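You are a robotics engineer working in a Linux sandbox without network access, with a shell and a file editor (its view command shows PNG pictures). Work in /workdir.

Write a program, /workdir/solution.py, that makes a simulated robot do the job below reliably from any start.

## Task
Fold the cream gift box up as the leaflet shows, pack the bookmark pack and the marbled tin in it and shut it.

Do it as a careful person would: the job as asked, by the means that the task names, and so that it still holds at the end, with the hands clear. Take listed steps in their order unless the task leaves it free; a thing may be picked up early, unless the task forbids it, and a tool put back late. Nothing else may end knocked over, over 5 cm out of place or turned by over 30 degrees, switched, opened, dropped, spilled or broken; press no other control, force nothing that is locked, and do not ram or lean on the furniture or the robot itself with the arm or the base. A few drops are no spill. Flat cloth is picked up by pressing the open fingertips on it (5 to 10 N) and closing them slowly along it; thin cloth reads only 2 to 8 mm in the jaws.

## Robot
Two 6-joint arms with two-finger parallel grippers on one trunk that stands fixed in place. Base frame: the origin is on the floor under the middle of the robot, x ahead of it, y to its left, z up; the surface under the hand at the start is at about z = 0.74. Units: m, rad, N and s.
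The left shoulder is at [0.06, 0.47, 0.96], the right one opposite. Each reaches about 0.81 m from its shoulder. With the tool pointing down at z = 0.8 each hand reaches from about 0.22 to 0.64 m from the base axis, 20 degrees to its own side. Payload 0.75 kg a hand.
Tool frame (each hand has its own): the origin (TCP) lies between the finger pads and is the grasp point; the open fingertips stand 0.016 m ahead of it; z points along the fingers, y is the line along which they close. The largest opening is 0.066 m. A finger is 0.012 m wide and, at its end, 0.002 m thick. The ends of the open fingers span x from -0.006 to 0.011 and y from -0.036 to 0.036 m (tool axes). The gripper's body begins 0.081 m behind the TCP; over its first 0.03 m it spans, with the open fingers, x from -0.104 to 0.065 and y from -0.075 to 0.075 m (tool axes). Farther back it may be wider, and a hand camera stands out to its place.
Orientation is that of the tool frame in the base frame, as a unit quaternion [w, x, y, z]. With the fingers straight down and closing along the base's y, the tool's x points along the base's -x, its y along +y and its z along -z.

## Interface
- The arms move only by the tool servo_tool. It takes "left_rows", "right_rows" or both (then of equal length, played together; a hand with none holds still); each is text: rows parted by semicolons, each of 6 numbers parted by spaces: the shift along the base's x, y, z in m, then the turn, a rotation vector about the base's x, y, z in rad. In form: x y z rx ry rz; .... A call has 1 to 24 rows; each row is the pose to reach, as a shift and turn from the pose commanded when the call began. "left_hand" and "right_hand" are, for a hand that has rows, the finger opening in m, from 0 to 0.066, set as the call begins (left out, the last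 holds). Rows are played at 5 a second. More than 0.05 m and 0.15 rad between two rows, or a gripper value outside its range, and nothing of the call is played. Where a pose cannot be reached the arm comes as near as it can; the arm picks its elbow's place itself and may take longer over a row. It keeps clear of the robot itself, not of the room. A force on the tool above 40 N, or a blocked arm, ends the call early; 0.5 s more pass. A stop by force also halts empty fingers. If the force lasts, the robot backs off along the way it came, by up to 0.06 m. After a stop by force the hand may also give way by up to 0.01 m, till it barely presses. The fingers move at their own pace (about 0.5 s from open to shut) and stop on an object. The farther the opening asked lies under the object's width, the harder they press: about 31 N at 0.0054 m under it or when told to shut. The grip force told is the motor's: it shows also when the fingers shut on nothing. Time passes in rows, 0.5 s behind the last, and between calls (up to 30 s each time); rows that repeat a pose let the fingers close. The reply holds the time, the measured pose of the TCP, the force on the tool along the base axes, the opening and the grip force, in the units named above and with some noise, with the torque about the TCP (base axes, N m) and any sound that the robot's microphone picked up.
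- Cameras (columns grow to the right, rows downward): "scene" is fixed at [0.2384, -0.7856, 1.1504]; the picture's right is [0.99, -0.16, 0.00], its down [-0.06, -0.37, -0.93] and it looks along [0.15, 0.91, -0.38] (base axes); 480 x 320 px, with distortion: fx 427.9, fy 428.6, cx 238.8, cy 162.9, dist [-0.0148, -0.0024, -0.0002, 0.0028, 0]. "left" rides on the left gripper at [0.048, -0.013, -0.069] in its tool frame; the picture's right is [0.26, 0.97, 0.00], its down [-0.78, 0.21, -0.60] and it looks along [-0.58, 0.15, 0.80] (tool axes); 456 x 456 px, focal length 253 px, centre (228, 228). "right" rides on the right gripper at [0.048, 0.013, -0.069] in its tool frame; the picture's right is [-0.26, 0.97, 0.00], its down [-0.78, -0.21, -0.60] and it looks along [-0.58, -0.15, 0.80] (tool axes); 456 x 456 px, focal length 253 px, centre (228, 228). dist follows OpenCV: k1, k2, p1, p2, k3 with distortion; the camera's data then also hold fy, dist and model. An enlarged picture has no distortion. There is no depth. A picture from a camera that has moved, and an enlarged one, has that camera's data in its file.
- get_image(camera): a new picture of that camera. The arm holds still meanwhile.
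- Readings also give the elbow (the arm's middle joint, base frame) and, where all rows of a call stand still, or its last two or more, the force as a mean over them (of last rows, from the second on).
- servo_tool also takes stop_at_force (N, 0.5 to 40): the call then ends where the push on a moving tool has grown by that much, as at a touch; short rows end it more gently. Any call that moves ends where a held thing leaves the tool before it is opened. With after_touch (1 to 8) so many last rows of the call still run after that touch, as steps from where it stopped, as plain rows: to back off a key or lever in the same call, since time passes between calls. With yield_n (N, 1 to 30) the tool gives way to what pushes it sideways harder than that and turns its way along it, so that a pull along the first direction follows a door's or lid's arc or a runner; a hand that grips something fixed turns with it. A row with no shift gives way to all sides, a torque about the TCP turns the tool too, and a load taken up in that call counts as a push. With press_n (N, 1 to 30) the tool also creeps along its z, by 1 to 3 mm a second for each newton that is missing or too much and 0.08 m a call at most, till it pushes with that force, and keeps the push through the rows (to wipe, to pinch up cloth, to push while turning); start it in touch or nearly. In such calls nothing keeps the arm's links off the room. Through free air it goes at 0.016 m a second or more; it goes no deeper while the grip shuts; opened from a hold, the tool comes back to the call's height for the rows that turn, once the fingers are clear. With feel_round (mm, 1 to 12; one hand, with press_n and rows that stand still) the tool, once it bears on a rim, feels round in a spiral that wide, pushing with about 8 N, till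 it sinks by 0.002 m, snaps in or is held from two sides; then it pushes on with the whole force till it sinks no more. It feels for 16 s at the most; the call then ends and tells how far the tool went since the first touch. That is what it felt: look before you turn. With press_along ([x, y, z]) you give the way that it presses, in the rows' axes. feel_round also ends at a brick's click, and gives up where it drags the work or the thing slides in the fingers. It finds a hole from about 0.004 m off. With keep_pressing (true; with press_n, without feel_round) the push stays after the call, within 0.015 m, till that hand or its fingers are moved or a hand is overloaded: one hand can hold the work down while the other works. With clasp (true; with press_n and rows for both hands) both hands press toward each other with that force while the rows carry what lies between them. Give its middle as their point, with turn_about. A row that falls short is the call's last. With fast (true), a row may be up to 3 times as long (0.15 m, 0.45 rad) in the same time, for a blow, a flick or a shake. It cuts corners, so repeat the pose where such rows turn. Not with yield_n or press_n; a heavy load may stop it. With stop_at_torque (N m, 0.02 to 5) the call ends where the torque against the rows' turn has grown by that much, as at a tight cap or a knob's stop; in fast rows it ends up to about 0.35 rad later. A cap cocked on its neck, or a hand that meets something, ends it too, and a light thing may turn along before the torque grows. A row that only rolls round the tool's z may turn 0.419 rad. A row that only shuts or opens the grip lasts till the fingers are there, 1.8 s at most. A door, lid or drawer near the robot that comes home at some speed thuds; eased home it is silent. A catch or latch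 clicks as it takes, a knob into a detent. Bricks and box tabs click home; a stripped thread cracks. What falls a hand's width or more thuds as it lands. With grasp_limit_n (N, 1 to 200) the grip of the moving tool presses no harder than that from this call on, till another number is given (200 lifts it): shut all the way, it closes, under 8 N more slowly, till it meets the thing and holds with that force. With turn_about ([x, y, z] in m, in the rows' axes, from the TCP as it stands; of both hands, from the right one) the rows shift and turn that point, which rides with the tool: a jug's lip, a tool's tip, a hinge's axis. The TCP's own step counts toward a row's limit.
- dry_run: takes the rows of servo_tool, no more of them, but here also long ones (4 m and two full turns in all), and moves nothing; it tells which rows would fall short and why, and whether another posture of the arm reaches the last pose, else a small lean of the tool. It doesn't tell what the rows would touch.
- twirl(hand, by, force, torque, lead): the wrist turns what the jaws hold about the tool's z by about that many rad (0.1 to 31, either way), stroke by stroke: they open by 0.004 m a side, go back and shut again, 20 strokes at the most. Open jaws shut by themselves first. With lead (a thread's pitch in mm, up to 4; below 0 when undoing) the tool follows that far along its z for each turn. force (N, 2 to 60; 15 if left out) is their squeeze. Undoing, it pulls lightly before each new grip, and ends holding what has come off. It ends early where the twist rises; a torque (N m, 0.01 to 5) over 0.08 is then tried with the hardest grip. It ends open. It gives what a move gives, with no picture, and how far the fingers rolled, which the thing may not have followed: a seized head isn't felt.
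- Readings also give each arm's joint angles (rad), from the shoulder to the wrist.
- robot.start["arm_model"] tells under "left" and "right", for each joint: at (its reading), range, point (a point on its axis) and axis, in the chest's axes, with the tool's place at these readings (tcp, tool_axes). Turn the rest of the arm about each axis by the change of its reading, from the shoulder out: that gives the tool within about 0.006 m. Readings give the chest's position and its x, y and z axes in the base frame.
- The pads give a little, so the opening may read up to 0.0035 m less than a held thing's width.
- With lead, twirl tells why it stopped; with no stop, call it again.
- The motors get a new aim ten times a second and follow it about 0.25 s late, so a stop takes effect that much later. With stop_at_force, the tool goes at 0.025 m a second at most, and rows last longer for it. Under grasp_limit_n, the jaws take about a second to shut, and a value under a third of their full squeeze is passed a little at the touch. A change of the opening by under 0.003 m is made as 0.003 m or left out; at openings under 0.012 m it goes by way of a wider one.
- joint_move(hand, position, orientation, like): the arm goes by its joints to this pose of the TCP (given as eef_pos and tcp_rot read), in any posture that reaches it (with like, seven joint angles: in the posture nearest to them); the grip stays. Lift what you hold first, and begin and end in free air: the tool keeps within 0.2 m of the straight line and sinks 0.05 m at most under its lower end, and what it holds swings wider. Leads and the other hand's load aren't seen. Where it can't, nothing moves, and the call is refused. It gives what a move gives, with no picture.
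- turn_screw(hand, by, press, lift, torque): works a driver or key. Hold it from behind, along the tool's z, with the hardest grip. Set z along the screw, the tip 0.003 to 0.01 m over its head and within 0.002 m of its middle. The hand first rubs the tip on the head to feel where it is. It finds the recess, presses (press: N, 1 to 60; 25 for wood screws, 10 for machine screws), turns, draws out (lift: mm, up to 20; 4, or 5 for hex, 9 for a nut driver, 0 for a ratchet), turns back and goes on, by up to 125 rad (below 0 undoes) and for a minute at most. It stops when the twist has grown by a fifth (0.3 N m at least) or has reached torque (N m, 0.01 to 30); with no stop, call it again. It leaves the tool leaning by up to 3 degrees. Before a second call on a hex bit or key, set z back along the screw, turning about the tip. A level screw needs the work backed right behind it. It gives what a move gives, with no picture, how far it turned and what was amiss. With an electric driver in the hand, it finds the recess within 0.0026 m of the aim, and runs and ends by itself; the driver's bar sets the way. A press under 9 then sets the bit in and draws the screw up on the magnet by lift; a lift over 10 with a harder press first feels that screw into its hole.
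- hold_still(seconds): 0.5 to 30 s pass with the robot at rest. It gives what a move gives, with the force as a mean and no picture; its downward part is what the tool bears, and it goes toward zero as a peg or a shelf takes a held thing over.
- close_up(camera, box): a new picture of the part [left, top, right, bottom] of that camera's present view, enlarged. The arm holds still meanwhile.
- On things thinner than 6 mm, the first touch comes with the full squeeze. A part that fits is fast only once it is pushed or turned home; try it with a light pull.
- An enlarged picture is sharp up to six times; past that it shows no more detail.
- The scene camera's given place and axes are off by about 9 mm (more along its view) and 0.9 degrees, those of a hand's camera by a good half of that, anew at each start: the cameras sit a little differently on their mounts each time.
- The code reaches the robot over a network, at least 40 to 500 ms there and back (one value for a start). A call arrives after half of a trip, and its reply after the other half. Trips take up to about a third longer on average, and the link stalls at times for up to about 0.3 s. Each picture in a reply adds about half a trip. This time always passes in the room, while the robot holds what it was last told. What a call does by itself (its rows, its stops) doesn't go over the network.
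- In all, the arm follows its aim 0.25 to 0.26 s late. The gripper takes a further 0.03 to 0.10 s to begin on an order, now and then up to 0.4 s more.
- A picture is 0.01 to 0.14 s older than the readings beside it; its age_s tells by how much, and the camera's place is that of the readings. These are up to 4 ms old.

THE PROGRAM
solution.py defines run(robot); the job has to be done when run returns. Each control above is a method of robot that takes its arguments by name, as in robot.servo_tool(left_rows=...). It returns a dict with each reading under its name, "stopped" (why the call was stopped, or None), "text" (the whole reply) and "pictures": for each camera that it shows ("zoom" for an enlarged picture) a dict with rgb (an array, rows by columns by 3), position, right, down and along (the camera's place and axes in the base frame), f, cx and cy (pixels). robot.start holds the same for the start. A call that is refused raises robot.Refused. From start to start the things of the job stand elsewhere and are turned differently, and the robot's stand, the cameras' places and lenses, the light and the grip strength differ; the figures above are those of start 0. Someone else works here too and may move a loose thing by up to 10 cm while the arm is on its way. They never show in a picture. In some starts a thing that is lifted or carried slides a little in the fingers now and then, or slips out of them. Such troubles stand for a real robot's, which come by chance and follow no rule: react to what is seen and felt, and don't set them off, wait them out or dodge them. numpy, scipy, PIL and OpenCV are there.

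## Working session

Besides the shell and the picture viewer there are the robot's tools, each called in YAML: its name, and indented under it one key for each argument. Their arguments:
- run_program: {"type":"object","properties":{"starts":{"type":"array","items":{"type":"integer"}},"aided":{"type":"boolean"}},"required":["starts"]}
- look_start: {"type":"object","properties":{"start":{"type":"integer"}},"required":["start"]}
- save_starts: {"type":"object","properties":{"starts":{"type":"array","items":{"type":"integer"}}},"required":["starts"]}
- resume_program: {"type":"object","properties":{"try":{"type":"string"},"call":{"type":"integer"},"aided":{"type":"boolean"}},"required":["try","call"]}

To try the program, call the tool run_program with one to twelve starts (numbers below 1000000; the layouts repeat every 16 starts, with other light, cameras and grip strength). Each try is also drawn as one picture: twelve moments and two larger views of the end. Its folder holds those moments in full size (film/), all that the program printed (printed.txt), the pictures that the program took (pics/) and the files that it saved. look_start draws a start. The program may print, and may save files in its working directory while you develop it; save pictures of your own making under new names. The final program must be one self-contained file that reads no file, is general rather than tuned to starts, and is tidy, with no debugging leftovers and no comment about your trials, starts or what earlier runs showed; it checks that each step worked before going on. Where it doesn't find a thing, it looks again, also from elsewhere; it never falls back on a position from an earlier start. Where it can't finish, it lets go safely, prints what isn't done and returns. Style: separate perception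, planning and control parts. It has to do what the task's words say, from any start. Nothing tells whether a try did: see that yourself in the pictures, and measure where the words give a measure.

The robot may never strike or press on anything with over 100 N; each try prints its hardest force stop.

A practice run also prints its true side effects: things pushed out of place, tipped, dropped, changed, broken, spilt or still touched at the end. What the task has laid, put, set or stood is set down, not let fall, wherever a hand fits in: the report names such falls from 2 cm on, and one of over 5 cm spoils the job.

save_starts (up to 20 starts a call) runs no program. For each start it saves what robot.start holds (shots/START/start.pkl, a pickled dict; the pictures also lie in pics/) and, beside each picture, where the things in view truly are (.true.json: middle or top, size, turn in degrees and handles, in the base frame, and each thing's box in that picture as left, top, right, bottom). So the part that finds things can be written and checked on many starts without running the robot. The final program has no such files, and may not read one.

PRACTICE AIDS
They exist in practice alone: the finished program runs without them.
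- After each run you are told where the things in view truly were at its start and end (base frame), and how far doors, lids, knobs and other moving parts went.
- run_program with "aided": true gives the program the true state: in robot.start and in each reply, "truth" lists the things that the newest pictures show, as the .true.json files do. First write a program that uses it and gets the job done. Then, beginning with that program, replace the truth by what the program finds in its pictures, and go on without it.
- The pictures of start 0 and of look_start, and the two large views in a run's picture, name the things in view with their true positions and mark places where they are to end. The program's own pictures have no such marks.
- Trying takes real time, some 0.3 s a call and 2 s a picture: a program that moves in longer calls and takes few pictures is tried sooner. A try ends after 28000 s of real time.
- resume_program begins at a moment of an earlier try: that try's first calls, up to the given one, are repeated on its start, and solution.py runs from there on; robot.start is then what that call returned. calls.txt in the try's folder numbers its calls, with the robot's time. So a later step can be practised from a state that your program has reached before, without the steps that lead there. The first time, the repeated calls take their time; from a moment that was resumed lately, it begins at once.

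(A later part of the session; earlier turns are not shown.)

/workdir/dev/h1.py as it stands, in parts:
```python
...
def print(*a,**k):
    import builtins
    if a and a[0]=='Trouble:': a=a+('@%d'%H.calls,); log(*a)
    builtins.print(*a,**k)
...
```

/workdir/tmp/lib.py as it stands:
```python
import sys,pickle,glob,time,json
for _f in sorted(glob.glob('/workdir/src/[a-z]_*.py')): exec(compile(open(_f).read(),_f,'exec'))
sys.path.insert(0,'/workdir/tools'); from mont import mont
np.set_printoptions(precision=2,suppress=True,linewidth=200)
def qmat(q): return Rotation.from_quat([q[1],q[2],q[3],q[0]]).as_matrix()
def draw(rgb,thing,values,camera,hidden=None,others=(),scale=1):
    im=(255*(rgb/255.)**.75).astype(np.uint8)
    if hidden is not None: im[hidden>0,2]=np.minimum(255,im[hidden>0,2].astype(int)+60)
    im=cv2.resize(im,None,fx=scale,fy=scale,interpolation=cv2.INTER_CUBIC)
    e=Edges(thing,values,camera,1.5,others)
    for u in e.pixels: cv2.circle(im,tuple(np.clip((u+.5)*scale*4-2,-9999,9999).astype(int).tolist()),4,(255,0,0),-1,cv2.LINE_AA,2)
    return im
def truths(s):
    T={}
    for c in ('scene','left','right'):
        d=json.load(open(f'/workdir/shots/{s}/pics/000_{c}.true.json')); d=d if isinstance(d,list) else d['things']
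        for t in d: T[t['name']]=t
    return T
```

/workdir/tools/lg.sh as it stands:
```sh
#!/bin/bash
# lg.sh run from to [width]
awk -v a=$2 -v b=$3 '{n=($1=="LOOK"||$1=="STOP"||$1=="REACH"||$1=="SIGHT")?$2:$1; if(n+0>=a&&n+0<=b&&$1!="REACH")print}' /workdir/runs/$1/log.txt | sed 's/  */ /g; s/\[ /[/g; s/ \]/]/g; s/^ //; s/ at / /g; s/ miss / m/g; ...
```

```bash
cd /workdir; tools/lg.sh 069_start37 133 180 190; tools/lg.sh 069_start42 547 580 230
```

```text
SIGHT 133 l True [406.8 153.8 -1.9] [402.5 153.5 -1.5]
134 t205 L n11 [-110. 0.7 94.4] m[0.5 0.7 -0.1] w66.0 F[-5. 6. 2.] g0 | 
135 t207 L n3 [-110.6 -0.2 72.] m[-0.1 -0.2 -0.5] w66.0 F[2. -1. 4.] g0 | 
LOOK 136 l box ok=1 q=0.91 n=95 tries=1 cpu0.2 spot [407.8 152.7 -2.2] d[1.1 -1.1 -0.2] bias [-0.5 0.5 0.7] err [5.3 -0.8 -0.7]
137 t208 L n2 [-111.8 2.2 19.4] m[-0.2 2.2 -1.7] w66.0 F[1. -2. 4.] g0 | 
138 t210 L n5 [-111. 1.8 2.1] m[0.6 1.8 1.] w66.0 F[-2. 3. 25.] g0 | 
139 t211 L n4 [-108.2 2.1 2.3] m[0.5 2.1 1.1] w59.0 F[-2. 3. 23.] g9 | 
140 t213 L n5 [-103.4 2. 18.4] m[-0.6 2. -0.2] w53.6 F[-3. 2. 20.] g6 | ns=43
141 t215 L n6 [-110.8 -1.4 60.7] m[0.9 -1.4 0.5] w65.5 F[6. -7. -3.] g0 | ns=17
142 t216 L n2 [-109.6 -0.2 94.6] m[0.9 -0.2 0.1] w65.5 F[1. -1. -6.] g0 | ns=17
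143 t217 L n3 [-108.5 2.5 71.5] m[2. 2.5 -1.] w65.5 F[1. -1. 4.] g0 | ns=17
LOOK 144 l box ok=1 q=0.87 n=114 tries=1 cpu0.5 spot [409.7 150.7 -2.] d[1.8 -2. 0.2] bias [-0.1 0.1 0.6] err [5.2 -1.1 -0.7] ns=18/17~2
145 t219 L n2 [-108.9 0. 33.7] m[0.6 0. -1.7] w65.5 F[1. -0. 3.] g0 | ns=17
146 t220 L n6 [-110.5 1.2 2.1] m[-1. 1.2 1.] w65.5 F[-1. 1. 26.] g0 | ns=17
147 t222 L n4 [-106.6 1.3 2.2] m[-0.2 1.3 1.] w56.3 F[-1. 2. 22.] g6 | ns=17
148 t224 L n6 [-101.6 1.9 19.] m[-6.5 1.9 -1.6] w40.7 F[-7. 2. 18.] g8 | ns=64
149 t227 L n8 [-106.3 -0.7 61.3] m[-1.4 -0.7 1.1] w56.7 F[7. -7. -3.] g0 | ns=34
150 t228 L n2 [-107.9 -2. 95.8] m[2.6 -2. 1.3] w65.7 F[1. -0. -6.] g0 | ns=34
151 t229 L n3 [-109.9 1. 72.6] m[0.6 1. 0.1] w65.7 F[1. -1. 4.] g0 | ns=34
LOOK 152 l box ok=1 q=0.89 n=92 tries=1 cpu0.5 spot [420.3 150.6 -1.4] d[10.6 -0.1 0.6] bias [-0.7 0.1 -0.4] err [4.5 0.1 -0.5] ns=35/34~1
153 t231 L n1 [-100.7 2.2 48.7] m[2.5 2.2 -0.8] w65.7 F[-4. 6. 3.] g0 | ns=34
154 t233 L n6 [-101.2 2.9 2.5] m[2. 2.9 -0.] w65.7 F[1. -1. 22.] g0 | ns=34
155 t234 L n4 [-99. 3.1 2.6] m[1.2 3.1 0.1] w59.4 F[-1. 2. 20.] g7 | ns=34
156 t236 L n6 [-82.7 2.9 16.6] m[0.2 2.9 -0.4] w37.1 F[-3. 1. 20.] g0 | ns=106
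157 t238 L n8 [-98.4 -2.9 60.7] m[-1.6 -2.9 0.4] w52.6 F[6. -7. -4.] g0 | ns=52
158 t239 L n2 [-110.5 -0.1 94.7] m[-0. -0.1 0.2] w65.7 F[5. -6. -4.] g0 | ns=52
159 t240 L n3 [-110.6 -0.5 72.2] m[-0.1 -0.5 -0.3] w65.7 F[1. -1. 3.] g0 | ns=52
LOOK 160 l box ok=1 q=0.90 n=93 tries=1 cpu0.5 spot [423.5 149.5 -0.5] d[3.3 -1.1 0.9] bias [-0.2 0.1 -0.1] err [4.3 0. -0.3] ns=53/52~1
161 t242 L n1 [-92.2 -0.5 61.3] m[0.5 -0.5 1.] w65.7 F[-5. 5. 2.] g0 | ns=52
162 t244 L n7 [-92.5 0.9 2.8] m[0.2 0.9 0.3] w65.4 F[-0. -0. 22.] g0 | ns=52
163 t245 L n4 [-87.8 2. 2.8] m[2. 2. 0.3] w51.7 F[2. -1. 17.] g3 | ns=59
164 t247 L n6 [-69.3 1.5 11.1] m[-3.2 1.5 0.6] w20.2 F[-10. 7. 23.] g5 | ns=138 nfe=-5 nbe=-5
165 t252 L n24 [-68.7 1.5 10.7] m[-2.6 1.5 0.2] w18.6 F[-3. 1. 17.] g6 | ns=141 nfe=-14 nbe=-14
166 t253 L n1 [-68.7 1.5 10.7] m[-2.6 1.5 0.2] w18.6 F[-3. 1. 18.] g5 | ns=141 nfe=-14 nbe=-14
167 t254 L n1 [-72.5 1.8 12.2] m[-2.1 1.8 0.2] w25.7 F[6. -4. 11.] g0 | ns=125
168 t255 L n5 [-75.2 0.6 16.2] m[3.3 0.6 2.1] w37.3 F[-7. 6. 6.] g0 | ns=109
STOP 168 row 2 (left hand): 40 N (the readings are from after the stop); 
169 t256 L n1 [-76. 0.7 15.7] m[-0.9 0.1 -2.5] w31.3 F[10. -7. -4.] g1 | ns=112
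170 t258 L n5 [-46.6 0.9 50.2] m[0.4 0.7 -3.1] w66.0 F[-12. 8. 3.] g0 | ns=82
171 t259 L n2 [-45.1 1. 64.2] m[1.9 0.7 -5.4] w66.0 F[1. -0. -6.] g0 | ns=82
172 t261 L n7 [-95.5 119. 219.] m[-0.9 -0.6 -3.] w66.0 F[6. -4. 2.] g0 | ns=82
173 t262 L n3 [-95. 121. 193.1] m[-0.4 1.4 -6.9] w66.0 F[0. -1. 4.] g0 | ns=82
174 t263 R n2 [-90.9 -421.7 222.3] m[-1.1 -1.4 0.3] w65.7 F[-0. -0. -5.] g0 | ns=82
175 t264 R n3 [-88.4 -420.1 199.6] m[1.3 0.2 -0.4] w65.7 F[2. 1. 4.] g0 | ns=82
176 t266 L n6 [-107.7 0.6 97.3] m[2.8 0.6 2.8] w66.0 F[-5. 7. 1.] g0 | ns=82
177 t267 L n3 [-108.4 1.7 73.8] m[2.1 1.7 1.3] w66.0 F[2. -1. 4.] g0 | ns=82
LOOK 178 l box ok=1 q=0.81 n=110 tries=1 cpu0.9 spot [434.5 147. -0.] d[11. -2.5 0.5] bias [-0.7 0.2 -0.3] err [5. 0.5 -0.4] ns=82/82~0 nbe=-6/0~5
179 t270 L n5 [112.3 18.5 98.7] m[1.8 3.5 4.2] w66.0 F[-14. 10. -1.] g0 | ns=82
180 t271 L n3 [112.5 15.7 77.3] m[2. 0.7 4.8] w66.0 F[2. -1. 4.] g0 | ns=82
LOOK 547 r box ok=1 q=0.69 n=213 tries=1 cpu0.2 spot [414.4 5.5 -0.7] d[-0.5 0. 0.1] bias [0.1 -0. -0.8] err [-8.1 0.6 -0.1] fr=91/90~1 ri=81/80~2 in=96/99~2 li=2/0~2 fl=45/45~2 ns=89/89~1 nfe=86/90~2 nw=95/88~2 fs=89/89~1 ffe=87/
548 t852 R n4 [52.3 -84.6 226.1] m[2.6 -0.8 1.8] w66.0 F[13. 10. 2.] g0 | fr=90 ri=80 in=99 fl=45 nfe=90 nbe=90 nw=88 fs=89 ffe=90 fbe=88 fw=101
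549 t854 R n3 [50.6 -83.1 200.7] m[0.9 0.6 -1.6] w66.0 F[18. 15. 3.] g0 | fr=90 ri=80 in=99 fl=45 ns=89 nfe=90 nw=88 fs=89 ffe=90 fbe=88 fw=101
LOOK 550 r box ok=1 q=0.78 n=364 tries=1 cpu3.7 spot [414.9 5.9 -0.4] d[0.4 0.4 0.3] bias [-0.1 -0.2 -0.3] err [-7.7 1. 0.2] fr=90/90~1 ri=81/80~2 in=96/99~2 fl=48/45~4 ns=89/89~1 nfe=86/90~1 nw=95/88~2 fs=90/89~1 ffe=86/90~1 fbe=
551 t860 R n10 [-0.3 -56.6 118.7] m[-0.3 -0.6 2.7] w66.0 F[1. 1. 2.] g0 | fr=90 ri=80 in=99 ba=35 fl=45 ns=89 nfe=90 nbe=90 nw=88 fs=89 ffe=90 fbe=88
552 t861 R n3 [-0.2 -56. 94.3] m[-0.2 0. 0.3] w66.0 F[1. 1. 4.] g0 | fr=90 ri=80 in=99 ba=35 fl=45 ns=89 nfe=90 nbe=90 nw=88 fs=89 ffe=90 fbe=88
LOOK 553 r box ok=1 q=0.79 n=197 tries=1 cpu0.6 spot [415.5 6.5 -0.8] d[0.7 0.6 -0.4] bias [-0.3 -0.3 0.4] err [-7. 1.5 -0.2] fr=89/90~0 ri=81/80~2 in=96/99~2 ba=36/35~2 fl=48/45~4 ns=89/89~2 nfe=85/90~1 nbe=89/90~2 nw=95/88~2 fs=
554 t864 L n8 [-2.6 246.5 60.3] m[-2.6 3. -1.9] w66.0 F[0. 1. 3.] g0 | fr=90 ri=80 in=99 fl=45 ns=89 nfe=90 nbe=90 nw=88 fs=89 ffe=90 fw=101
555 t865 L n3 [-2. 246.5 38.7] m[-2. 3. -1.5] w66.0 F[-5. 2. 4.] g0 | fr=90 ri=80 in=99 fl=45 ns=89 nfe=90 nbe=90 nw=88 fs=89 ffe=90 fw=101
556 t867 R n5 [-2.8 -55.3 81.4] m[-2.8 0.7 -1.6] w0.0 F[1. 1. 3.] g26 | fr=90 ri=80 in=99 fl=45 ns=89 nfe=90 nbe=90 nw=88 fs=89 ffe=90 fw=101
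557 t868 R n3 [-3. -55.3 60.2] m[-3. 0.7 -0.8] w0.0 F[-6. -5. 4.] g25 | fr=90 ri=80 in=99 fl=45 ns=89 nfe=90 nbe=90 nw=88 fs=89 ffe=90 fw=101
558 t870 R n4 [-2.4 -54.6 49.] m[-2.4 1.4 0.] w0.0 F[-3. -1. 19.] g26 | fr=90 ri=81 in=98 fl=45 ns=89 nfe=90 nbe=90 nw=88 fs=89 ffe=91 fw=101
559 t872 L n9 [-3. 78.5 110.5] m[-3. -0.4 -2.3] w66.0 F[-7. 5. 3.] g0 | fr=90 ri=84 in=95 ba=90 li=9 fl=45 ns=89 nfe=91 nw=88 fs=89 ffe=91 fw=101
560 t874 L n7 [-0.6 53.5 68.3] m[-0.6 -1.7 2.2] w66.0 F[-6. 6. 5.] g0 | fr=91 ri=84 in=95 ba=90 li=45 fl=45 nfe=91 nbe=90 nw=88 ffe=91 fbe=90 fw=101
561 t875 L n3 [-0.1 45.7 58.9] m[-0.1 2.6 -2.8] w65.8 F[-8. 8. 4.] g0 | fr=91 ri=85 in=94 ba=91 li=58 fl=45 nfe=91 nbe=90 nw=88 ffe=91 fbe=90 fw=101
562 t876 R n3 [-1. -53.4 55.7] m[-1. 1.6 -1.3] w0.0 F[2. -0. -8.] g26 | fr=89 ri=85 in=94 ba=90 li=57 fl=45 nfe=90 nbe=90 nw=88 ffe=90 fbe=90 fw=101
563 t878 R n2 [0.3 -99.5 61.1] m[0.3 0.5 -0.9] w0.0 F[7. 5. -8.] g26 | fr=89 ri=85 in=94 ba=90 li=57 fl=44 nfe=90 nbe=90 nw=88 ffe=90 fbe=90 fw=101
564 t879 R n4 [-2.6 -62.7 117.4] m[-2.6 3.9 -0.6] w0.0 F[-7. -5. 2.] g25 | fr=89 ri=85 in=94 ba=90 li=57 fl=44 nfe=90 nbe=90 nw=88 fs=89 fbe=90 fw=101
565 t880 R n4 [-0.5 -53.6 91.4] m[-0.5 0.7 -2.3] w0.0 F[-7. -8. 4.] g26 | fr=89 ri=85 in=94 ba=88 li=63 fl=77 nfe=90 nbe=90 nw=88 ffe=90 fbe=90 fw=101
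566 t882 L n3 [1.1 43.2 58.9] m[1.1 0.2 -0.4] w66.0 F[0. 3. 7.] g0 R n3 [-0.2 -47.8 80.6] m[-0.2 -0. 1.2] w0.0 F[-5. -9. 5.] g26 | fr=89 ri=85 in=94 ba=89 li=63 fl=101 nfe=90 nbe=90 nw=88 ffe=90 fbe=90 fw=101
567 t883 L n3 [2.4 42.4 50.4] m[2.4 -0.3 2.9] w66.0 F[-0. 3. 9.] g0 R n3 [-1. -48.9 63.5] m[-1. 2.2 1.9] w0.0 F[2. -2. 3.] g26 | fr=89 ri=85 in=94 ba=90 li=68 fl=108 nfe=90 nbe=90 nw=88 ffe=90 fbe=90 fw=101
568 t884 L n2 [2.9 42.8 43.6] m[2.9 0.3 2.] w66.0 F[0. 4. 10.] g1 R n2 [-1.5 -51.8 53.2] m[-1.5 1.6 0.3] w0.0 F[2. -2. 2.] g25 | fr=89 ri=85 in=94 ba=89 li=77 fl=102 nfe=90 nbe=90 nw=88 ffe=90 fbe=90 fw=101
569 t885 R n3 [-1. -107.5 78.5] m[-1. 2.5 -1.5] w0.0 F[7. 5. -7.] g26 | fr=89 ri=85 in=94 ba=87 li=79 fl=94 nfe=90 nbe=90 nw=88 ffe=90 fbe=89 fw=101
570 t887 L n6 [1.7 40.4 41.5] m[1.7 -1.8 8.6] w66.0 F[-9. 7. 16.] g0 | fr=89 ri=85 in=94 ba=88 li=79 fl=95 nfe=90 nbe=90 nw=88 ffe=90 fbe=89 fw=102
571 t888 L n4 [2.9 42.5 64.5] m[2.9 -0.6 2.8] w66.0 F[-2. 1. 3.] g0 | fr=89 ri=85 in=94 ba=86 li=80 fl=93 nfe=90 nbe=89 nw=88 ffe=90 fbe=89 fw=102
572 t890 R n4 [-3. -63.4 117.4] m[-3. 3.1 -0.5] w0.0 F[-7. -6. 2.] g26 | fr=89 ri=85 in=94 ba=86 li=80 fl=93 nfe=90 nbe=89 nw=88 fs=89 fbe=89 fw=102
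573 t891 R n4 [-4.2 -50.3 92.7] m[-4.2 4. -1.] w0.0 F[-8. -7. 3.] g26 | fr=89 ri=85 in=94 ba=86 li=80 fl=93 nfe=90 nbe=89 nw=88 ffe=90 fbe=89 fw=102
574 t892 L n3 [-0.3 41.3 59.2] m[-0.3 -1.7 -0.1] w66.0 F[1. -1. 3.] g0 R n3 [-7. -37.6 81.2] m[-7. 7.1 2.5] w0.0 F[-6. -6. 3.] g26 | fr=89 ri=85 in=94 ba=86 li=80 fl=93 nfe=90 nbe=89 nw=88 ffe=90 fbe=89 fw=102
575 t894 L n3 [-1.7 41.4 45.4] m[-1.7 -1.3 -2.1] w66.0 F[-0. 1. 3.] g0 R n3 [-3.2 -37.3 75.5] m[-3.2 11.2 14.1] w0.0 F[-0. 0. 11.] g26 | fr=89 ri=85 in=94 ba=86 li=81 fl=92 nfe=90 nbe=89 nw=88 ffe=90 fbe=89 fw=102
576 t895 L n2 [-1.3 42.9 41.4] m[-1.3 0.4 -0.1] w66.0 F[-3. 2. 5.] g0 R n2 [-1. -35.1 73.6] m[-1. 16.2 20.9] w0.0 F[-3. -1. 23.] g26 | fr=89 ri=85 in=94 ba=86 li=81 fl=92 nfe=90 nbe=89 nw=88 ffe=90 fbe=89 fw=103
577 t896 R n3 [-0.2 -110.1 78.] m[-0.2 -0.1 -2.] w0.0 F[8. 6. -6.] g27 | fr=89 ri=85 in=94 ba=86 li=79 fl=92 nfe=90 nbe=89 nw=88 ffe=90 fbe=89 fw=104
578 t898 L n6 [-1.7 45. 26.9] m[-1.7 2.8 -6.1] w66.0 F[-2. 2. 4.] g0 | fr=89 ri=85 in=94 ba=86 li=79 fl=92 nfe=90 nbe=89 nw=88 ffe=90 fbe=89 fw=103
579 t899 L n5 [-1. 82.4 122.4] m[-0.5 0.3 -0.6] w66.0 F[9. -6. -5.] g0 | fr=89 ri=85 in=94 ba=86 li=79 fl=92 ns=89 nfe=90 nw=88 fs=89 ffe=90 fw=102
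580 t901 L n5 [-88.4 261.3 223.] m[0.8 -0.9 1.] w66.0 F[7. -5. -1.] g0 | fr=89 ri=85 in=94 ba=86 li=79 fl=92 ns=89 nfe=90 nw=88 fs=89 ffe=90 fw=102
```

```bash
cd /workdir; grep -n -A22 "def hide_fingers" src/c_perception.py; sed -n 128,179p src/a_geometry.py; tools/lg.sh 069_start42 507 546 135
```

```text
57:    def hide_fingers(self, tcp, turn, opening):
58-        for sign in (1, -1):
59-            pixels = self.camera.project((FINGER + [0, opening / 2, 0]) * [1, sign, 1] @ turn.T + tcp)
60-            pixels = pixels[np.isfinite(pixels[:, 0])].astype(np.int32)
61-            cv2.fillConvexPoly(self.hidden, cv2.convexHull(pixels), 1)
62-
63-    def hide_balls(self, centres, radii):
64-        depths = (centres - self.camera.position) @ self.camera.axes[:, 2]
65-        for pixel, radius, depth in zip(self.camera.project(centres), radii, depths):
66-            if depth > radius:
67-                cv2.circle(self.hidden, tuple(int(v) for v in pixel), int(self.camera.focal * radius / depth), 1, -1)
68-
69-    def colours(self, pixels, blur):
70-        """Colour codes at a two-dimensional array of pixels; NaN where nothing is seen."""
71-        if not pixels.size:
72-            return np.zeros(pixels.shape[:2] + (3,))
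73-        blur = round(2 * blur) / 2 + .2
74-        if blur not in self.blurred:
75-            self.blurred[blur] = cv2.GaussianBlur(self.code, (0, 0), blur)
76-            self.blurred[blur][cv2.dilate(self.hidden, np.ones((int(2 * blur) + 3,) * 2)) > 0] = np.nan
77-        pixels = np.clip(np.nan_to_num(pixels, nan=-9), -9, 9999).astype(np.float32)
78-        return cv2.remap(self.blurred[blur], pixels, None, cv2.INTER_LINEAR, borderValue=(np.nan,) * 3)
79-
    shoulder = (np.arctan2(np.hypot(x, y), z) - crank
                - np.arctan2(FOREARM * np.sin(bend), upper + FOREARM * np.cos(bend)))
    elbow = bend + crank
    rest = np.swapaxes(about(2, waist) @ about(1, shoulder + elbow), -1, -2) @ turn
    return np.stack([waist, shoulder, elbow, np.arctan2(rest[..., 1, 2], rest[..., 0, 2]),
                     np.arccos(np.clip(rest[..., 2, 2], -1, 1)),
                     np.arctan2(rest[..., 2, 1], -rest[..., 2, 0])], -1)


def hand_turn(closing, lean=(0, 0)):
    """Fingers down and closing along a level direction, the wrist leaning over by `lean`."""
    across = np.array([closing[0], closing[1], 0.])
    upright = np.stack([np.cross(across, -UP), across, -UP], 1)
    return rotation(np.cross(UP, [lean[0], lean[1], 0.]) * DEG) @ upright


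class Aim(namedtuple('Aim', 'tip turn force torque')):
    """A goal for a hand: the point between the fingertips, the tool's axes, and the force
    and the torque about the TCP (N m) that the hand is to exert there."""

    @property
    def tcp(self):
        return self.tip - self.turn @ TIP

    def shifted(self, shift):
        return self._replace(tip=self.tip + shift)

    def raised(self, height):
        return aim(self.tip + height * UP, self.turn)

    def at(self, spot):
        axes, origin = frame_of(spot)
        return Aim(axes @ self.tip + origin, axes @ self.turn, axes @ self.force, axes @ self.torque)

    def toward(self, other, part):
        turn = rotation(rotvec(other.turn @ self.turn.T) * part) @ self.turn
        mix = lambda a, b: a + (b - a) * part
        return Aim(mix(self.tip, other.tip), turn, mix(self.force, other.force),
                   mix(self.torque, other.torque))


def aim(point, turn, finger=0., push=(0, 0, 0)):
    """Puts on `point` the fingertip that lies `finger` off the middle, along the closing axis."""
    push = np.asarray(push, float)
    lever = turn @ (TIP + [0, finger, 0]) / 1000
    return Aim(np.asarray(point, float) - finger * turn[:, 1], turn, push, np.cross(lever, push))


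def aim_of_tool(tcp, turn):
    return aim(tcp + turn @ TIP, turn)


LOOK 507 l box ok=1 q=0.76 n=328 tries=1 cpu0.8 spot [413.9 4.6 -1.] d[1.3 0.9 0.1] bias [-0.1 -0.1 -0.] err [-8.7 -0.2 -0.4] fr=92/90~
508 t799 L n11 [-88.3 262.5 222.5] m[0.4 -1.3 0.5] w66.0 F[8. -5. -0.] g0 | fr=90 ri=80 in=99 ba=35 fl=45 ns=89 nfe=90 nbe=90 fs=89 ffe
509 t800 L n3 [-87.5 262.4 198.6] m[1.2 -1.4 -1.4] w66.0 F[-0. 0. 4.] g0 | fr=90 ri=80 in=99 ba=35 fl=45 ns=89 nfe=90 nbe=90 nw=88 fs=8
510 t803 R n8 [169.3 -329. 203.6] m[-1.8 -3.8 -3.] w65.5 F[12. 2. -2.] g0 | fr=90 ri=80 ba=35 fl=45 ns=89 nbe=90 nw=88 fs=89 ffe=90 fbe
511 t804 R n3 [170.1 -327.8 184.6] m[-1. -2.6 -0.] w65.5 F[0. -0. 4.] g0 | fr=90 ri=80 in=99 ba=35 fl=45 ns=89 nbe=90 nw=88 ffe=90 fbe=
LOOK 512 r bookmark pack ok=1 q=0.82 n=60 tries=1 cpu0.0 spot [588.4 -310.6 52.4] d[2.5 1.1 0.1] bias [-1.3 -0.4 -0.3] true [597. -312.
513 t808 R n18 [179.2 -312.6 98.2] m[-1. -0.5 2.2] w65.5 F[1. -0. 2.] g0 | fr=90 ri=80 in=99 ba=35 fl=45 ns=89 nbe=90 nw=88 ffe=90 fbe=
514 t810 R n3 [180.5 -311.8 75.3] m[0.4 0.2 1.3] w65.5 F[1. -0. 3.] g0 | fr=90 ri=80 in=99 ba=35 fl=45 ns=89 nbe=90 nw=88 ffe=90 fbe=88
LOOK 515 r bookmark pack ok=1 q=0.85 n=60 tries=1 cpu0.0 spot [589.8 -309.7 52.5] d[1.5 1. 0.1] bias [-0.7 -0.5 -0.5] true [597. -312. 
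516 t811 R n2 [181.9 -312. 30.3] m[0.3 -0.9 1.3] w65.5 F[1. 0. 3.] g0 | fr=90 ri=80 in=99 ba=35 fl=45 ns=89 nbe=90 nw=88 ffe=90 fbe=88 
517 t812 R n3 [182.1 -311. 3.7] m[0.5 0.1 -0.3] w65.5 F[2. 1. 2.] g0 | fr=90 ri=80 in=99 ba=35 fl=45 ns=89 nbe=90 nw=88 ffe=90 fbe=88 f
518 t815 R n7 [180.1 -310.9 0.9] m[-1.5 0.1 -3.1] w41.3 F[-5. -2. 3.] g15 | fr=90 ri=80 in=99 ba=35 fl=45 nbe=90 nw=88 fs=89 ffe=90 fbe
519 t816 R n3 [180.9 -310.4 70.6] m[-0.7 0.7 -4.4] w41.3 F[2. 0. -5.] g15 | fr=90 ri=80 in=99 ba=35 fl=45 ns=89 nbe=90 nw=88 ffe=90 fbe
520 t820 R n14 [-31.9 4.2 76.] m[-3.9 0.7 1.] w41.3 F[-9. -15. 1.] g16 | fr=90 ri=80 in=99 ba=35 fl=45 ns=89 nfe=90 nbe=90 nw=88 fs=89 
LOOK 521 r box ok=1 q=0.76 n=38 tries=1 cpu0.4 spot [413.8 4.4 -0.9] d[-0.1 -0.3 0.2] bias [0.1 0.1 0.2] err [-8.7 -0.6 -0.3] fr=92/90~
522 t821 R n2 [-29.7 4. 42.8] m[-1.7 0.5 1.] w41.3 F[-3. -1. 3.] g15 | fr=90 ri=80 in=99 ba=35 fl=45 ns=89 nfe=90 nbe=90 nw=88 fs=89 ff
523 t823 R n4 [-25.7 2.1 4.6] m[2.3 -1.4 -1.2] w41.3 F[0. 1. 3.] g15 | fr=90 ri=80 in=99 ba=35 fl=45 ns=89 nfe=90 nbe=90 fs=89 ffe=90 f
524 t824 R n5 [-26.5 1.3 82.7] m[1.5 -2.2 -4.1] w53.3 F[1. 2. -6.] g0 | fr=90 ri=80 in=99 ba=35 fl=45 ns=89 nfe=90 nbe=90 nw=88 fs=89 f
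525 t826 R n3 [-46.2 6.9 204.1] m[-4.5 3.6 -2.5] w66.0 F[7. 17. 2.] g0 | fr=90 ri=80 in=99 ba=35 fl=45 ns=89 nfe=90 nbe=90 nw=88 ffe=90
526 t827 R n3 [-44.6 3.9 182.7] m[-2.9 0.7 -1.9] w66.0 F[1. 4. 4.] g0 | fr=90 ri=80 in=99 ba=35 fl=45 ns=89 nfe=90 nbe=90 nw=88 ffe=90 
LOOK 527 r bookmark pack ok=1 q=0.84 n=60 tries=1 cpu0.0 spot [389.1 5.7 88.9] d[3.2 -2.6 -0.2] bias [-0.2 0.2 0.4] true [397. 6. 752.]
LOOK 528 r box ok=1 q=0.90 n=242 tries=1 cpu0.4 spot [414.2 3.8 -0.8] d[0.4 -0.6 0.1] bias [-0. 0. -0.3] err [-8.3 -1.3 -0.3] fr=91/90~
529 t830 R n7 [188.1 -219.9 206.] m[2.9 -6.9 -0.5] w66.0 F[5. 2. -4.] g0 | fr=90 ri=80 in=99 ba=35 fl=45 nbe=90 nw=88 fs=89 ffe=90 fbe=
530 t831 R n3 [185.2 -215.4 183.] m[-0. -2.4 -1.6] w66.0 F[4. 2. 3.] g0 | fr=90 ri=80 in=99 ba=35 fl=45 nbe=90 nw=88 fs=89 ffe=90 fbe=8
LOOK 531 r tin ok=1 q=0.52 n=36 tries=1 cpu0.0 spot [612.1 -210.5 2.8] d[1.9 1.2 0.4] bias [-0.4 -0.4 -0.1] true [619. -211. 750.] 50
532 t833 R n5 [201.9 -209. 99.8] m[1.1 2.6 2.1] w66.0 F[0. 0. 4.] g0 | fr=90 ri=80 in=99 ba=35 fl=45 nfe=90 nbe=90 nw=88 fs=89 ffe=90 f
533 t834 R n3 [201.9 -209.4 77.9] m[1.2 2.2 2.2] w66.0 F[1. 0. 3.] g0 | fr=90 ri=80 in=99 ba=35 fl=45 nfe=90 nbe=90 nw=88 fs=89 ffe=90 
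LOOK 534 r tin ok=1 q=0.52 n=36 tries=1 cpu0.0 spot [612.6 -208.9 -1.2] d[0.6 1.7 -4.] bias [-0.3 -0.8 -1.] true [619. -211. 750.] 50
535 t836 R n2 [201.8 -208.8 30.] m[0.5 1.1 -0.7] w66.0 F[-7. -5. 3.] g0 | fr=90 ri=80 in=99 ba=35 fl=45 nfe=90 nbe=90 nw=88 fs=89 ffe=9
536 t837 R n3 [200.8 -209.9 7.2] m[-0.5 0.1 1.5] w66.0 F[1. 0. 2.] g0 | fr=90 ri=80 in=99 ba=35 fl=45 nfe=90 nbe=90 nw=88 fs=89 ffe=90 
537 t839 R n7 [199. -209.9 4.9] m[-2.3 0. -0.8] w49.2 F[-13. -8. 4.] g16 | fr=90 ri=80 in=99 ba=35 fl=45 nfe=90 nbe=90 nw=88 fs=89 ffe=
538 t841 R n3 [198.6 -209.6 70.9] m[-2.7 0.4 -4.1] w49.2 F[3. 2. -6.] g16 | fr=90 ri=80 in=99 ba=35 fl=45 nfe=90 nbe=90 nw=88 fs=89 ffe
539 t843 R n10 [50.2 6.2 74.9] m[-4.8 2.7 -0.1] w49.2 F[-11. -16. 0.] g15 | fr=90 ri=80 in=99 ba=35 fl=45 ns=89 nfe=90 nbe=90 fs=89 ffe
LOOK 540 r box ok=1 q=0.66 n=140 tries=1 cpu0.3 spot [414.9 5.5 -0.8] d[0.7 1.7 -0.] bias [-0.3 -0.8 -0.2] err [-7.6 0.5 -0.2] fr=91/90
541 t845 R n2 [51.4 6.7 44.3] m[-3.6 3.2 0.8] w49.2 F[1. 1. 2.] g16 | fr=90 ri=80 in=99 ba=35 fl=45 ns=89 nfe=90 nbe=90 fs=89 ffe=90 fb
542 t846 R n4 [57.7 1.2 8.5] m[2.8 -2.3 1.] w49.2 F[2. 2. 4.] g16 | fr=90 ri=80 in=99 ba=35 fl=45 ns=89 nfe=90 nbe=90 fs=89 ffe=90 fbe=
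543 t848 R n5 [57.4 -2.2 82.4] m[2.4 -5.7 -6.2] w61.2 F[2. 3. -6.] g0 | fr=90 ri=80 in=99 ba=35 fl=45 ns=89 nfe=90 nbe=90 fs=89 ffe=90 
544 t849 R n3 [44.5 -29.5 200.5] m[1. -1.2 -3.4] w66.0 F[12. 17. 1.] g0 | fr=90 ri=80 in=99 fl=45 ns=89 nfe=90 nw=88 fs=89 ffe=90 fbe=8
545 t850 R n3 [43.9 -28.9 178.] m[0.3 -0.5 -3.9] w66.0 F[13. 18. 1.] g0 | fr=90 ri=80 in=99 fl=45 ns=89 nfe=90 nw=88 fs=89 ffe=90 fbe=8
LOOK 546 r tin ok=1 q=0.66 n=36 tries=1 cpu0.0 spot [474. 6.5 23.1] d[4. -1.7 -6.1] bias [-0.3 0.1 -0.4] true [482. 5. 753.] 81
```

```bash
cd /workdir; cat > tmp/lay.py <<'E'
import numpy as np
from scipy.optimize import differential_evolution as de
def R(a): a=np.radians(a); return np.array([[np.cos(a),-np.sin(a)],[np.sin(a),np.cos(a)]])
def inside(P,lo,hi): return min((P-lo).min(),(hi-P).min())
def drect(p,c,a):
    q=abs((p-c)@R(a))-[50,21]; return np.linalg.norm(np.maximum(q,0),axis=-1)+np.minimum(q.max(-1),0)
def m(v,parts=False):
    c,a,t,b=v[:2],v[2],v[3:5],v[5]
    S=np.array([(1,1),(1,-1),(-1,1),(-1,-1)])
    P=c+(S*[50,21])@R(a).T
    F=c+(S*[8,43])@R(a).T; G=t+(S*[8,47.5])@R(b).T; g=t+(S*[7,37])@R(b).T
    r=[inside(P,[-78,-53],[78,60.4]), inside(t,np.array([-78,-53]),np.array([78,60.4]))-25.5, drect(t,c,a)-25.5,
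       inside(F,[-90,-57],[90,60.4])+3, inside(G,[-90,-57],[90,60.4])+3, drect(g,c,a).min()+2]
    return r if parts else -min(r)
for s in range(5):
    r=de(m,[(-50,0),(-30,40),(-90,90),(0,55),(-30,40),(-90,90)],seed=s,maxiter=250,popsize=15,tol=1e-3)
    print(r.x.round(0),np.round(m(r.x,True),1))
E
python3 tmp/lay.py; for r in 069_start32 069_start34 069_start37 069_start41 069_start47 069_start42; do echo $r; grep -E "^LOOK.* (tin|bookmark)" runs/$r/log.txt | awk '$2>440' | sed 's/  */ /g; s/tries.*spot//; s/bias \[[^]]*\]//' | cut -c1-130 | awk -F'[][]' '{split($2,a," "); if (a[2]>-100) print}' ; done
```

```text
[-33.   4.  90.  41.   2. -30.] [ 6.7 11.7 27.5 16.8 16.4 30.5]
[-43.   4.  90.  35.   6.  69.] [ 6.7 17.9 30.9  7.1 11.2 21.4]
[-24.   4. -90.  43. -10. -37.] [ 6.7  9.1 20.9 26.   7.6 20.4]
[-32.   4. -90.  27.  -7. -35.] [ 6.7 20.5 12.  18.4  9.3 12.8]
[-43.   4.  90.  40.  -2. -16.] [ 6.7 12.1 36.4  7.5  9.8 47. ]
069_start32
LOOK 472 r bookmark pack ok=1 q=0.84 n=60  [355.8 19. 83.3] d[-3. -0.2 -0.7]  true [358. 19. 752.] -97
LOOK 491 r tin ok=1 q=0.64 n=36  [437.4 12.4 -21.4] d[-1.5 -0.2 -5. ]  true [440. 11. 753.] 4
069_start34
LOOK 605 r bookmark pack ok=1 q=0.78 n=56  [542.4 -77.1 -28.7] d[-0.7 -0.5 0.7]  true [544. -76. 749.] 151
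LOOK 619 r bookmark pack ok=1 q=0.84 n=60  [361.7 23.6 -96.6] d[0.6 1.3 0. ]  true [363. 26. 752.] 84
LOOK 638 r tin ok=1 q=0.64 n=36  [441.9 13.6 23.9] d[-0.4 -0.3 -0. ]  true [444. 16. 753.] -40
069_start37
LOOK 519 r bookmark pack ok=1 q=0.84 n=60  [354.8 36.8 -97.9] d[-0.1 -0.9 -0.2]  true [351. 35. 752.] -97
LOOK 551 r tin ok=1 q=0.66 n=36  [446.5 -9.2 23.2] d[ 4.7 -2. -0. ]  true [443. -10. 753.] 21
069_start41
LOOK 447 r tin ok=1 q=0.52 n=36  [439.4 6.1 -16.9] d[ 3.2 -2.5 -1.1]  true [445. 11. 753.] -44
069_start47
LOOK 515 r bookmark pack ok=1 q=0.84 n=60  [340.4 19.5 87.8] d[-0.1 0.6 0. ]  true [338. 16. 752.] -92
LOOK 534 r tin ok=0 q=0.25 n=36  [303.6 18.9 8.8] d[-119. 1.6 0.7]  true [427. 12. 753.] -10
LOOK 537 r tin ok=1 q=0.77 n=36  [427.9 14.2 7.5] d[ 5.3 -3. -0.6]  true [427. 12. 753.] -10
069_start42
LOOK 527 r bookmark pack ok=1 q=0.84 n=60  [389.1 5.7 88.9] d[ 3.2 -2.6 -0.2]  true [397. 6. 752.] -91
LOOK 546 r tin ok=1 q=0.66 n=36  [474. 6.5 23.1] d[ 4. -1.7 -6.1]  true [482. 5. 753.] 81
```

```bash
cd /workdir; sed -n 1,56p src/c_perception.py; sed -n 80,262p src/c_perception.py
```

```text
# ======================================================================================
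# Perception
# ======================================================================================

TABLE_CODE, SHADED_CODE = colour_code([COLOURS['table'], COLOURS['shaded']])

# The corners of one finger, in the tool frame, with y counted from its inner face.
FINGER = np.array([(x, y, z) for z, x_range, thickness in ((17, (-4, 9), 3), (-20, (-18, 23), 18),
                                                           (-50, (-30, 35), 30))
                   for x in x_range for y in (-1, thickness)], float)
# The outline of an open finger's end, as the hand's camera sees it.
FINGERTIP = np.array([(15.3, 43.3, -14), (9.5, 32.1, 13.7), (.2, 31.6, 12.7), (-9, 34, -14)])


class Camera:
    """A pinhole. The columns of `axes` are the picture's right, its down and the line of sight."""

    def __init__(self, position, axes, focal=250., centre=(0., 0.)):
        self.position, self.axes, self.focal, self.centre = position, axes, focal, np.array(centre)

    def project(self, points):
        seen = (points - self.position) @ self.axes
        depth = np.where(seen[..., 2:] > 5, seen[..., 2:], np.nan)
        return self.centre + self.focal * seen[..., :2] / depth

    def rays(self, pixels):
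        return unit(np.c_[(pixels - self.centre) / self.focal, np.ones(len(pixels))]) @ self.axes.T

    def moved(self, twist):
        return Camera(self.position + twist[:3], rotation(twist[3:]) @ self.axes, self.focal, self.centre)


def stated_camera(picture):
    """The camera of a picture, placed as the robot reads it."""
    left, _, right = np.linalg.svd(np.array([picture['right'], picture['down'], picture['along']]).T)
    return Camera(1000 * np.array(picture['position']), left @ right, picture['f'],
                  (picture['cx'] - .5, picture['cy'] - .5))


def as_background(codes, thing):
    """Colour codes in which reds pass for the table, unless the thing that is looked for is red."""
    if thing is None or thing.is_red:
        return codes
    redness = np.clip((codes[..., 1:2] - 1.3) / .6, 0, 1)
    return codes + redness * (TABLE_CODE - codes)


class View:
    """A picture in which to look for a thing, its camera, and which of its pixels the robot hides."""

    def __init__(self, picture, camera, thing=None):
        self.camera = camera
        self.code = as_background(colour_code(picture['rgb']), thing)
        self.hidden = np.zeros(self.code.shape[:2], np.uint8)
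        self.blurred = {}


def render(pieces, eye, rays):
    """How far each ray gets among the (slab, frame) pieces, and the colour code that it meets."""
    depths, codes = np.full(len(rays), np.inf), np.tile(TABLE_CODE, (len(rays), 1))
    for slab, (axes, origin) in pieces:
        depth, face = slab.first_hit((eye - origin) @ axes, rays @ axes)
        nearer = depth < depths
        shade = slab.is_card * np.clip(1 - 1.2 * slab.normals @ axes[2], 0, 1)
        palette = slab.codes + shade[:, None] * (SHADED_CODE - slab.codes)
        depths[nearer], codes[nearer] = depth[nearer], palette[face[nearer]]
    return depths, codes


class Edges:
    """The points on a thing's edges at which a camera should see a change of colour, `reach`
    pixels to either side."""

    def __init__(self, thing, values, camera, reach, others=(), ignored=()):
        frames = thing.frames(values)
        pieces = list(zip(thing.slabs, frames))
        pieces += [piece for other in others for piece in zip(other.slabs, other.frames())]
        points = thing.edge_points(values)
        tangents = np.vstack([slab.tangents @ axes.T for slab, (axes, _) in zip(thing.slabs, frames)])
        pixels = camera.project(points)
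        runs = np.nan_to_num(camera.project(points + tangents) - pixels)
        pixels, normals = np.nan_to_num(pixels), unit(runs[:, ::-1] * [1, -1])
        probes = np.vstack([pixels, pixels - reach * normals, pixels + reach * normals])
        depths, codes = render(pieces, camera.position, camera.rays(probes))
        distances = np.linalg.norm(points - camera.position, axis=1)
        contrast = np.subtract(*np.split(as_background(codes, thing), 3)[1:])
        strength = np.linalg.norm(contrast, axis=1)
        foreshortening = np.linalg.norm(runs, axis=1) * distances / camera.focal
        parts = np.concatenate([[slab.part] * len(slab.points) for slab in thing.slabs])
        self.chosen = ((depths[:len(points)] > distances - 1.5) & (strength > .25) & (foreshortening > .3)
                       & ~np.isin(parts, ignored))
        self.points, self.pixels, self.normals, self.parts, self.strength, self.contrast = (
            array[self.chosen] for array in (points, pixels, normals, parts, strength, unit(contrast)))

    def responses(self, view, offsets, reach):
        """How much of the expected change of colour shows at each offset across each edge."""
        side = lambda shift: view.colours(
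            self.pixels[:, None] + (offsets + shift)[:, None] * self.normals[:, None], reach * .4)
        change = np.einsum('nok,nk->no', side(-reach) - side(reach), self.contrast)
        return change / self.strength[:, None]


def evidence(responses):
    """Edges that show count for a guess, edges that are missing count against it."""
    return np.nansum(np.clip(responses, -.3, .8) - .2, -1)


class Template:
    """Pairs of points to either side of a thing's edges, for coarse searches in steps of `step`."""

    def __init__(self, thing, values, eye, step, most, others=()):
        self.step, self.middle = step, to_world(values[:3], [0, 0, 0])[0]
        sight = unit(self.middle - eye)
        right = unit(np.cross(sight, [0, 1, 0]))
        camera = Camera(eye, np.stack([right, np.cross(sight, right), sight], 1), np.linalg.norm(self.middle - eye))
        edges = Edges(thing, values, camera, .8 * step, others, thing.doubtful_parts())
        sparse = slice(None, None, 1 + len(edges.points) // most)
        rays = [camera.rays(edges.pixels + sign * .8 * step * edges.normals) for sign in (-1, 1)]
        self.sides = [(eye + ray * (edges.points[:, 2:] - eye[2]) / ray[:, 2:])[sparse] for ray in rays]
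        self.expected = (edges.contrast / edges.strength[:, None])[sparse]

    def best(self, guesses, place, views):
        """The guess that the pictures bear out best. `place` moves points as guesses say."""
        scores = np.zeros(len(guesses))
        for start in range(0, len(guesses), 4000):
            chunk = slice(start, start + 4000)
            sides = [place(guesses[chunk], side) for side in self.sides]
            for view in views:
                blur = .35 * self.step * view.camera.focal / np.linalg.norm(self.middle - view.camera.position)
                first, second = (view.colours(view.camera.project(side), blur) for side in sides)
                scores[chunk] += evidence(np.einsum('snk,nk->sn', first - second, self.expected))
        return guesses[scores.argmax()]


def steps_up_to(limit, size):
    return size * np.arange(-np.ceil(limit / size), np.ceil(limit / size) + 1)


def search_spot(thing, values, views, span, turn_span, step, others=()):
    """The best spot within `span` and `turn_span` of the given one."""
    eye = views[0].camera.position if span < 150 else to_world(values[:3], 600 * UP)[0]
    template = Template(thing, values, eye, step, 200 if span > 50 else 600, others)
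    shifts = steps_up_to(span, step)
    turns = steps_up_to(min(turn_span, thing.turn_limit), step / DEG / thing.radius)
    place = lambda spots, points: to_world(spots, to_local(values[:3], points))
    return template.best(values[:3] + grid(shifts, shifts, turns), place, views)


def search_camera(thing, view, span):
    """The camera, turned by up to `span` about each of its axes so that the thing shows best."""
    eye = view.camera.position
    template = Template(thing, thing.values, eye, 8, 200)
    turns = steps_up_to(span * DEG, 7 / np.linalg.norm(template.middle - eye))
    guesses = grid(turns, turns, steps_up_to(span * DEG, 2 * DEG)) @ view.camera.axes.T
    best = template.best(guesses, lambda turns, points: eye + (points - eye) @ rotation(turns), [view])
    return view.camera.moved(np.r_[0, 0, 0, best])


def search_angle(thing, values, crease, view, camera, others):
    """The angle of one crease, within its doubt, that the picture bears out best."""
    k = thing.index[crease]
    angles = thing.values[k] + np.arange(-2.5 * thing.doubts[k], 2.5 * thing.doubts[k] + 1, 2.5)
    scores = []
    for angle in angles:
        edges = Edges(thing, np.r_[values[:k], angle, values[k + 1:]], camera, 2, others)
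        best = np.max(edges.responses(view, np.arange(-2., 2.5), 2), 1)
        scores.append(evidence(best - .15) - .5 * ((angle - thing.values[k]) / thing.doubts[k]) ** 2)
    return angles[np.argmax(scores)]


Fit = namedtuple('Fit', 'values doubts camera camera_covariance seen matched')


def refine(thing, values, view, camera_doubts, radii, others=(), ignored=()):
    """Draws the thing's edges onto those of the picture, by moving the thing and the camera as
    far as their doubts allow. `radii` tells how many pixels off to look, round by round."""
    count = len(values)
    prior = np.r_[thing.values, np.zeros(6)]
    firmness = np.r_[thing.doubts, camera_doubts] ** -2.
    state = np.r_[values, np.zeros(6)]
    for radius in radii:
        camera = view.camera.moved(state[count:])
        reach = max(1.5, radius / 3)
        edges = Edges(thing, state[:count], camera, reach, others, ignored)
        offsets = np.arange(-radius - .5, radius + .6, .5)
        responses = edges.responses(view, offsets, reach)
        seen = np.isfinite(responses[:, abs(offsets) <= 2.5]).all(1)
        responses = np.nan_to_num(responses)
        peaks = 1 + np.argmax((responses * np.exp(-.5 * (offsets / radius) ** 2))[:, 1:-1], 1)
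        before, peak, after = (responses[np.arange(len(peaks)), peaks + k] for k in (-1, 0, 1))
        found = offsets[peaks] + .25 * np.clip((after - before) / np.maximum(2 * peak - before - after, 1e-3), -1, 1)
        trust = seen * np.clip(2.5 * peak - .3, 0, 1) * np.minimum(edges.strength, 1)
        across = lambda shift: np.sum((camera.project(edges.points + shift) - edges.pixels) * edges.normals, 1)
        gradient = np.nan_to_num(np.stack([across(axis) for axis in np.eye(3)], 1))
        motions = [thing.edge_points(state[:count] + change)[edges.chosen] - edges.points for change in .1 * np.eye(count)]
        jacobian = np.c_[np.einsum('pnk,nk->np', 10 * np.array(motions), gradient), -gradient,
                         -np.cross(edges.points - camera.position, gradient)]
        change, scale = np.zeros(count + 6), max(.8, radius / 3)
        for _ in range(6):
            misfit = found - jacobian @ change
            weights = trust / (1 + (misfit / scale) ** 2) ** 2 / (2 * scale) ** 2
            covariance = np.linalg.inv(jacobian.T @ (jacobian * weights[:, None]) + np.diag(firmness))
            change = covariance @ (jacobian.T @ (weights * found) + firmness * (prior - state))
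        state += change
    matched = seen & (peak > .25) & (abs(misfit) < 1.3)
    return Fit(state[:count], np.sqrt(np.diag(covariance))[:count], view.camera.moved(state[count:]),
               covariance[count:, count:], edges.parts[seen], edges.parts[matched])


def quality(fit):
    """The share of the edges in view that were found where the fit puts them."""
    return len(fit.matched) / (len(fit.seen) + 8)


# How far a camera may be off: its place, and its turn in rad.
CALIBRATED = np.array([2., 2., 2., .005, .005, .004])
UNCALIBRATED = np.array([15., 15., 15., .08, .08, .08])


def locate(thing, view, span, turn_span, others=()):
    """Fits a thing that lies within `span` and `turn_span` of its last spot to a calibrated picture."""
    values = thing.values.copy()
    for step in [step for step in (18, 9) if span > 8 * step] + [3]:
        values[:3] = search_spot(thing, values, [view], span, turn_span, step, others)
        span, turn_span = 1.3 * step, 1.3 * step / DEG / thing.radius
    rough = refine(thing, values, view, CALIBRATED, (5, 3), others, thing.doubtful_parts())
    values = rough.values
    for crease, k in thing.index.items():
        if thing.doubts[k] > 2.5:
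            values[k] = search_angle(thing, values, crease, view, rough.camera, others)
    return refine(thing, values, view, CALIBRATED, (4, 3, 2, 2), others)


def camera_by_fingers(pictures, camera):
    """Where a hand's camera sits in the tool frame, told by the outline of the open fingers."""
    brightness = np.mean([colour_code(picture['rgb'])[..., 0] for picture in pictures], 0)
    points, outward = [], []
    for outline in (FINGERTIP, FINGERTIP * [1, -1, 1]):
        pixels = camera.project(outline)
```

```bash
cd /workdir; cat tools/lv.py | head -30; grep -B1 -E "^LOOK [0-9]+ r box" runs/069_start*/log.txt | grep -E " w(4[0-9]|5[01])\.[0-9] .*g1[3-9]" | sed 's/  */ /g' | cut -c1-100
```

```text
# lv.py run:call ... -> tmp/lv.png ; red = fit
exec(open('/workdir/tmp/lib.py').read())
class Un(pickle.Unpickler):
    def persistent_load(s,n): return globals()[n]
MAKE={'box':make_box,'bookmark pack':make_pack,'tin':make_tin}
def load(a):
    r,c=a.split(':'); d=Un(open('/workdir/runs/%s/look%03d.pkl'%(r,int(c)),'rb')).load()
    t=MAKE[d['name']](); t.values,t.doubts=d['prior'][0].copy(),d['prior'][1].copy(); t.level=d['level']; O=[]
    for n,v,l in d['others']:
        o=MAKE[n](); o.values=v; o.level=l; O.append(o)
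    v=View({'rgb':d['rgb']},d['camera'],t); v.hidden=d['hidden']
    return d,t,O,v
if __name__=='__main__':
    ims=[]
    for a in sys.argv[1:]:
        d,t,O,v=load(a); f=d['fit']
        im=draw(d['rgb'],t,f.values,f.camera,d['hidden'],O); cv2.putText(im,'%s q%.2f'%(a[-12:],quality(f)),(4,16),0,.55,(255,255,0),2); ims.append(im)
    while len(ims)%min(3,len(ims)): ims.append(ims[0]*0)
    n=min(3,len(ims)); from PIL import Image
    Image.fromarray(np.vstack([np.hstack(ims[i:i+n]) for i in range(0,len(ims),n)])).save('/workdir/tmp/lv.png')
runs/069_start32/log.txt- 465 t873 R n24 at [-27.6 2.9 75.8] miss [ 0.4 -0.6 0.8] w41.3 F[ -8. -17. 
runs/069_start32/log.txt- 484 t902 R n10 at [49.7 2.5 75.3] miss [-2.1 -1. 0.3] w49.4 F[ -9. -17. 1.
runs/069_start34/log.txt- 610 t1068 R n13 at [-30.9 4.6 71.2] miss [-2.9 1.1 -3.8] w41.2 F[ 6. 18. -
runs/069_start34/log.txt- 612 t1071 R n3 at [-29.2 5.1 148.9] miss [-1.2 1.6 -4.2] w41.2 F[ 1. 3. -6
runs/069_start34/log.txt- 631 t1102 R n13 at [49.6 7.7 78.1] miss [-4.8 4.2 3.1] w49.7 F[ -9. -18. -
runs/069_start37/log.txt- 512 t794 R n12 at [-32.7 4.2 70.2] miss [-4.7 0.7 -4.8] w41.3 F[ -7. -21. 
runs/069_start37/log.txt- 544 t836 R n13 at [37.9 5.7 73. ] miss [-6. 2.2 -2. ] w49.3 F[-10. -18. 0.
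runs/069_start41/log.txt- 421 t805 R n13 at [-31.7 4.9 76.3] miss [-3.7 1.4 1.3] w41.4 F[ -7. -17. 0
runs/069_start41/log.txt- 440 t836 R n13 at [49.4 4.6 75.1] miss [-4.2 1.1 0.1] w49.5 F[ -9. -18. 0.
runs/069_start42/log.txt- 520 t820 R n14 at [-31.9 4.2 76. ] miss [-3.9 0.7 1. ] w41.3 F[ -9. -15. 1
runs/069_start42/log.txt- 539 t843 R n10 at [50.2 6.2 74.9] miss [-4.8 2.7 -0.1] w49.2 F[-11. -16. 0
runs/069_start47/log.txt- 508 t856 R n12 at [-28.2 5.3 76.8] miss [-0.2 1.8 1.8] w41.3 F[ -8. -15. 1
runs/069_start47/log.txt- 527 t882 R n11 at [49.1 5.8 76.8] miss [-3.7 2.3 1.8] w49.4 F[-11. -17. -1
```

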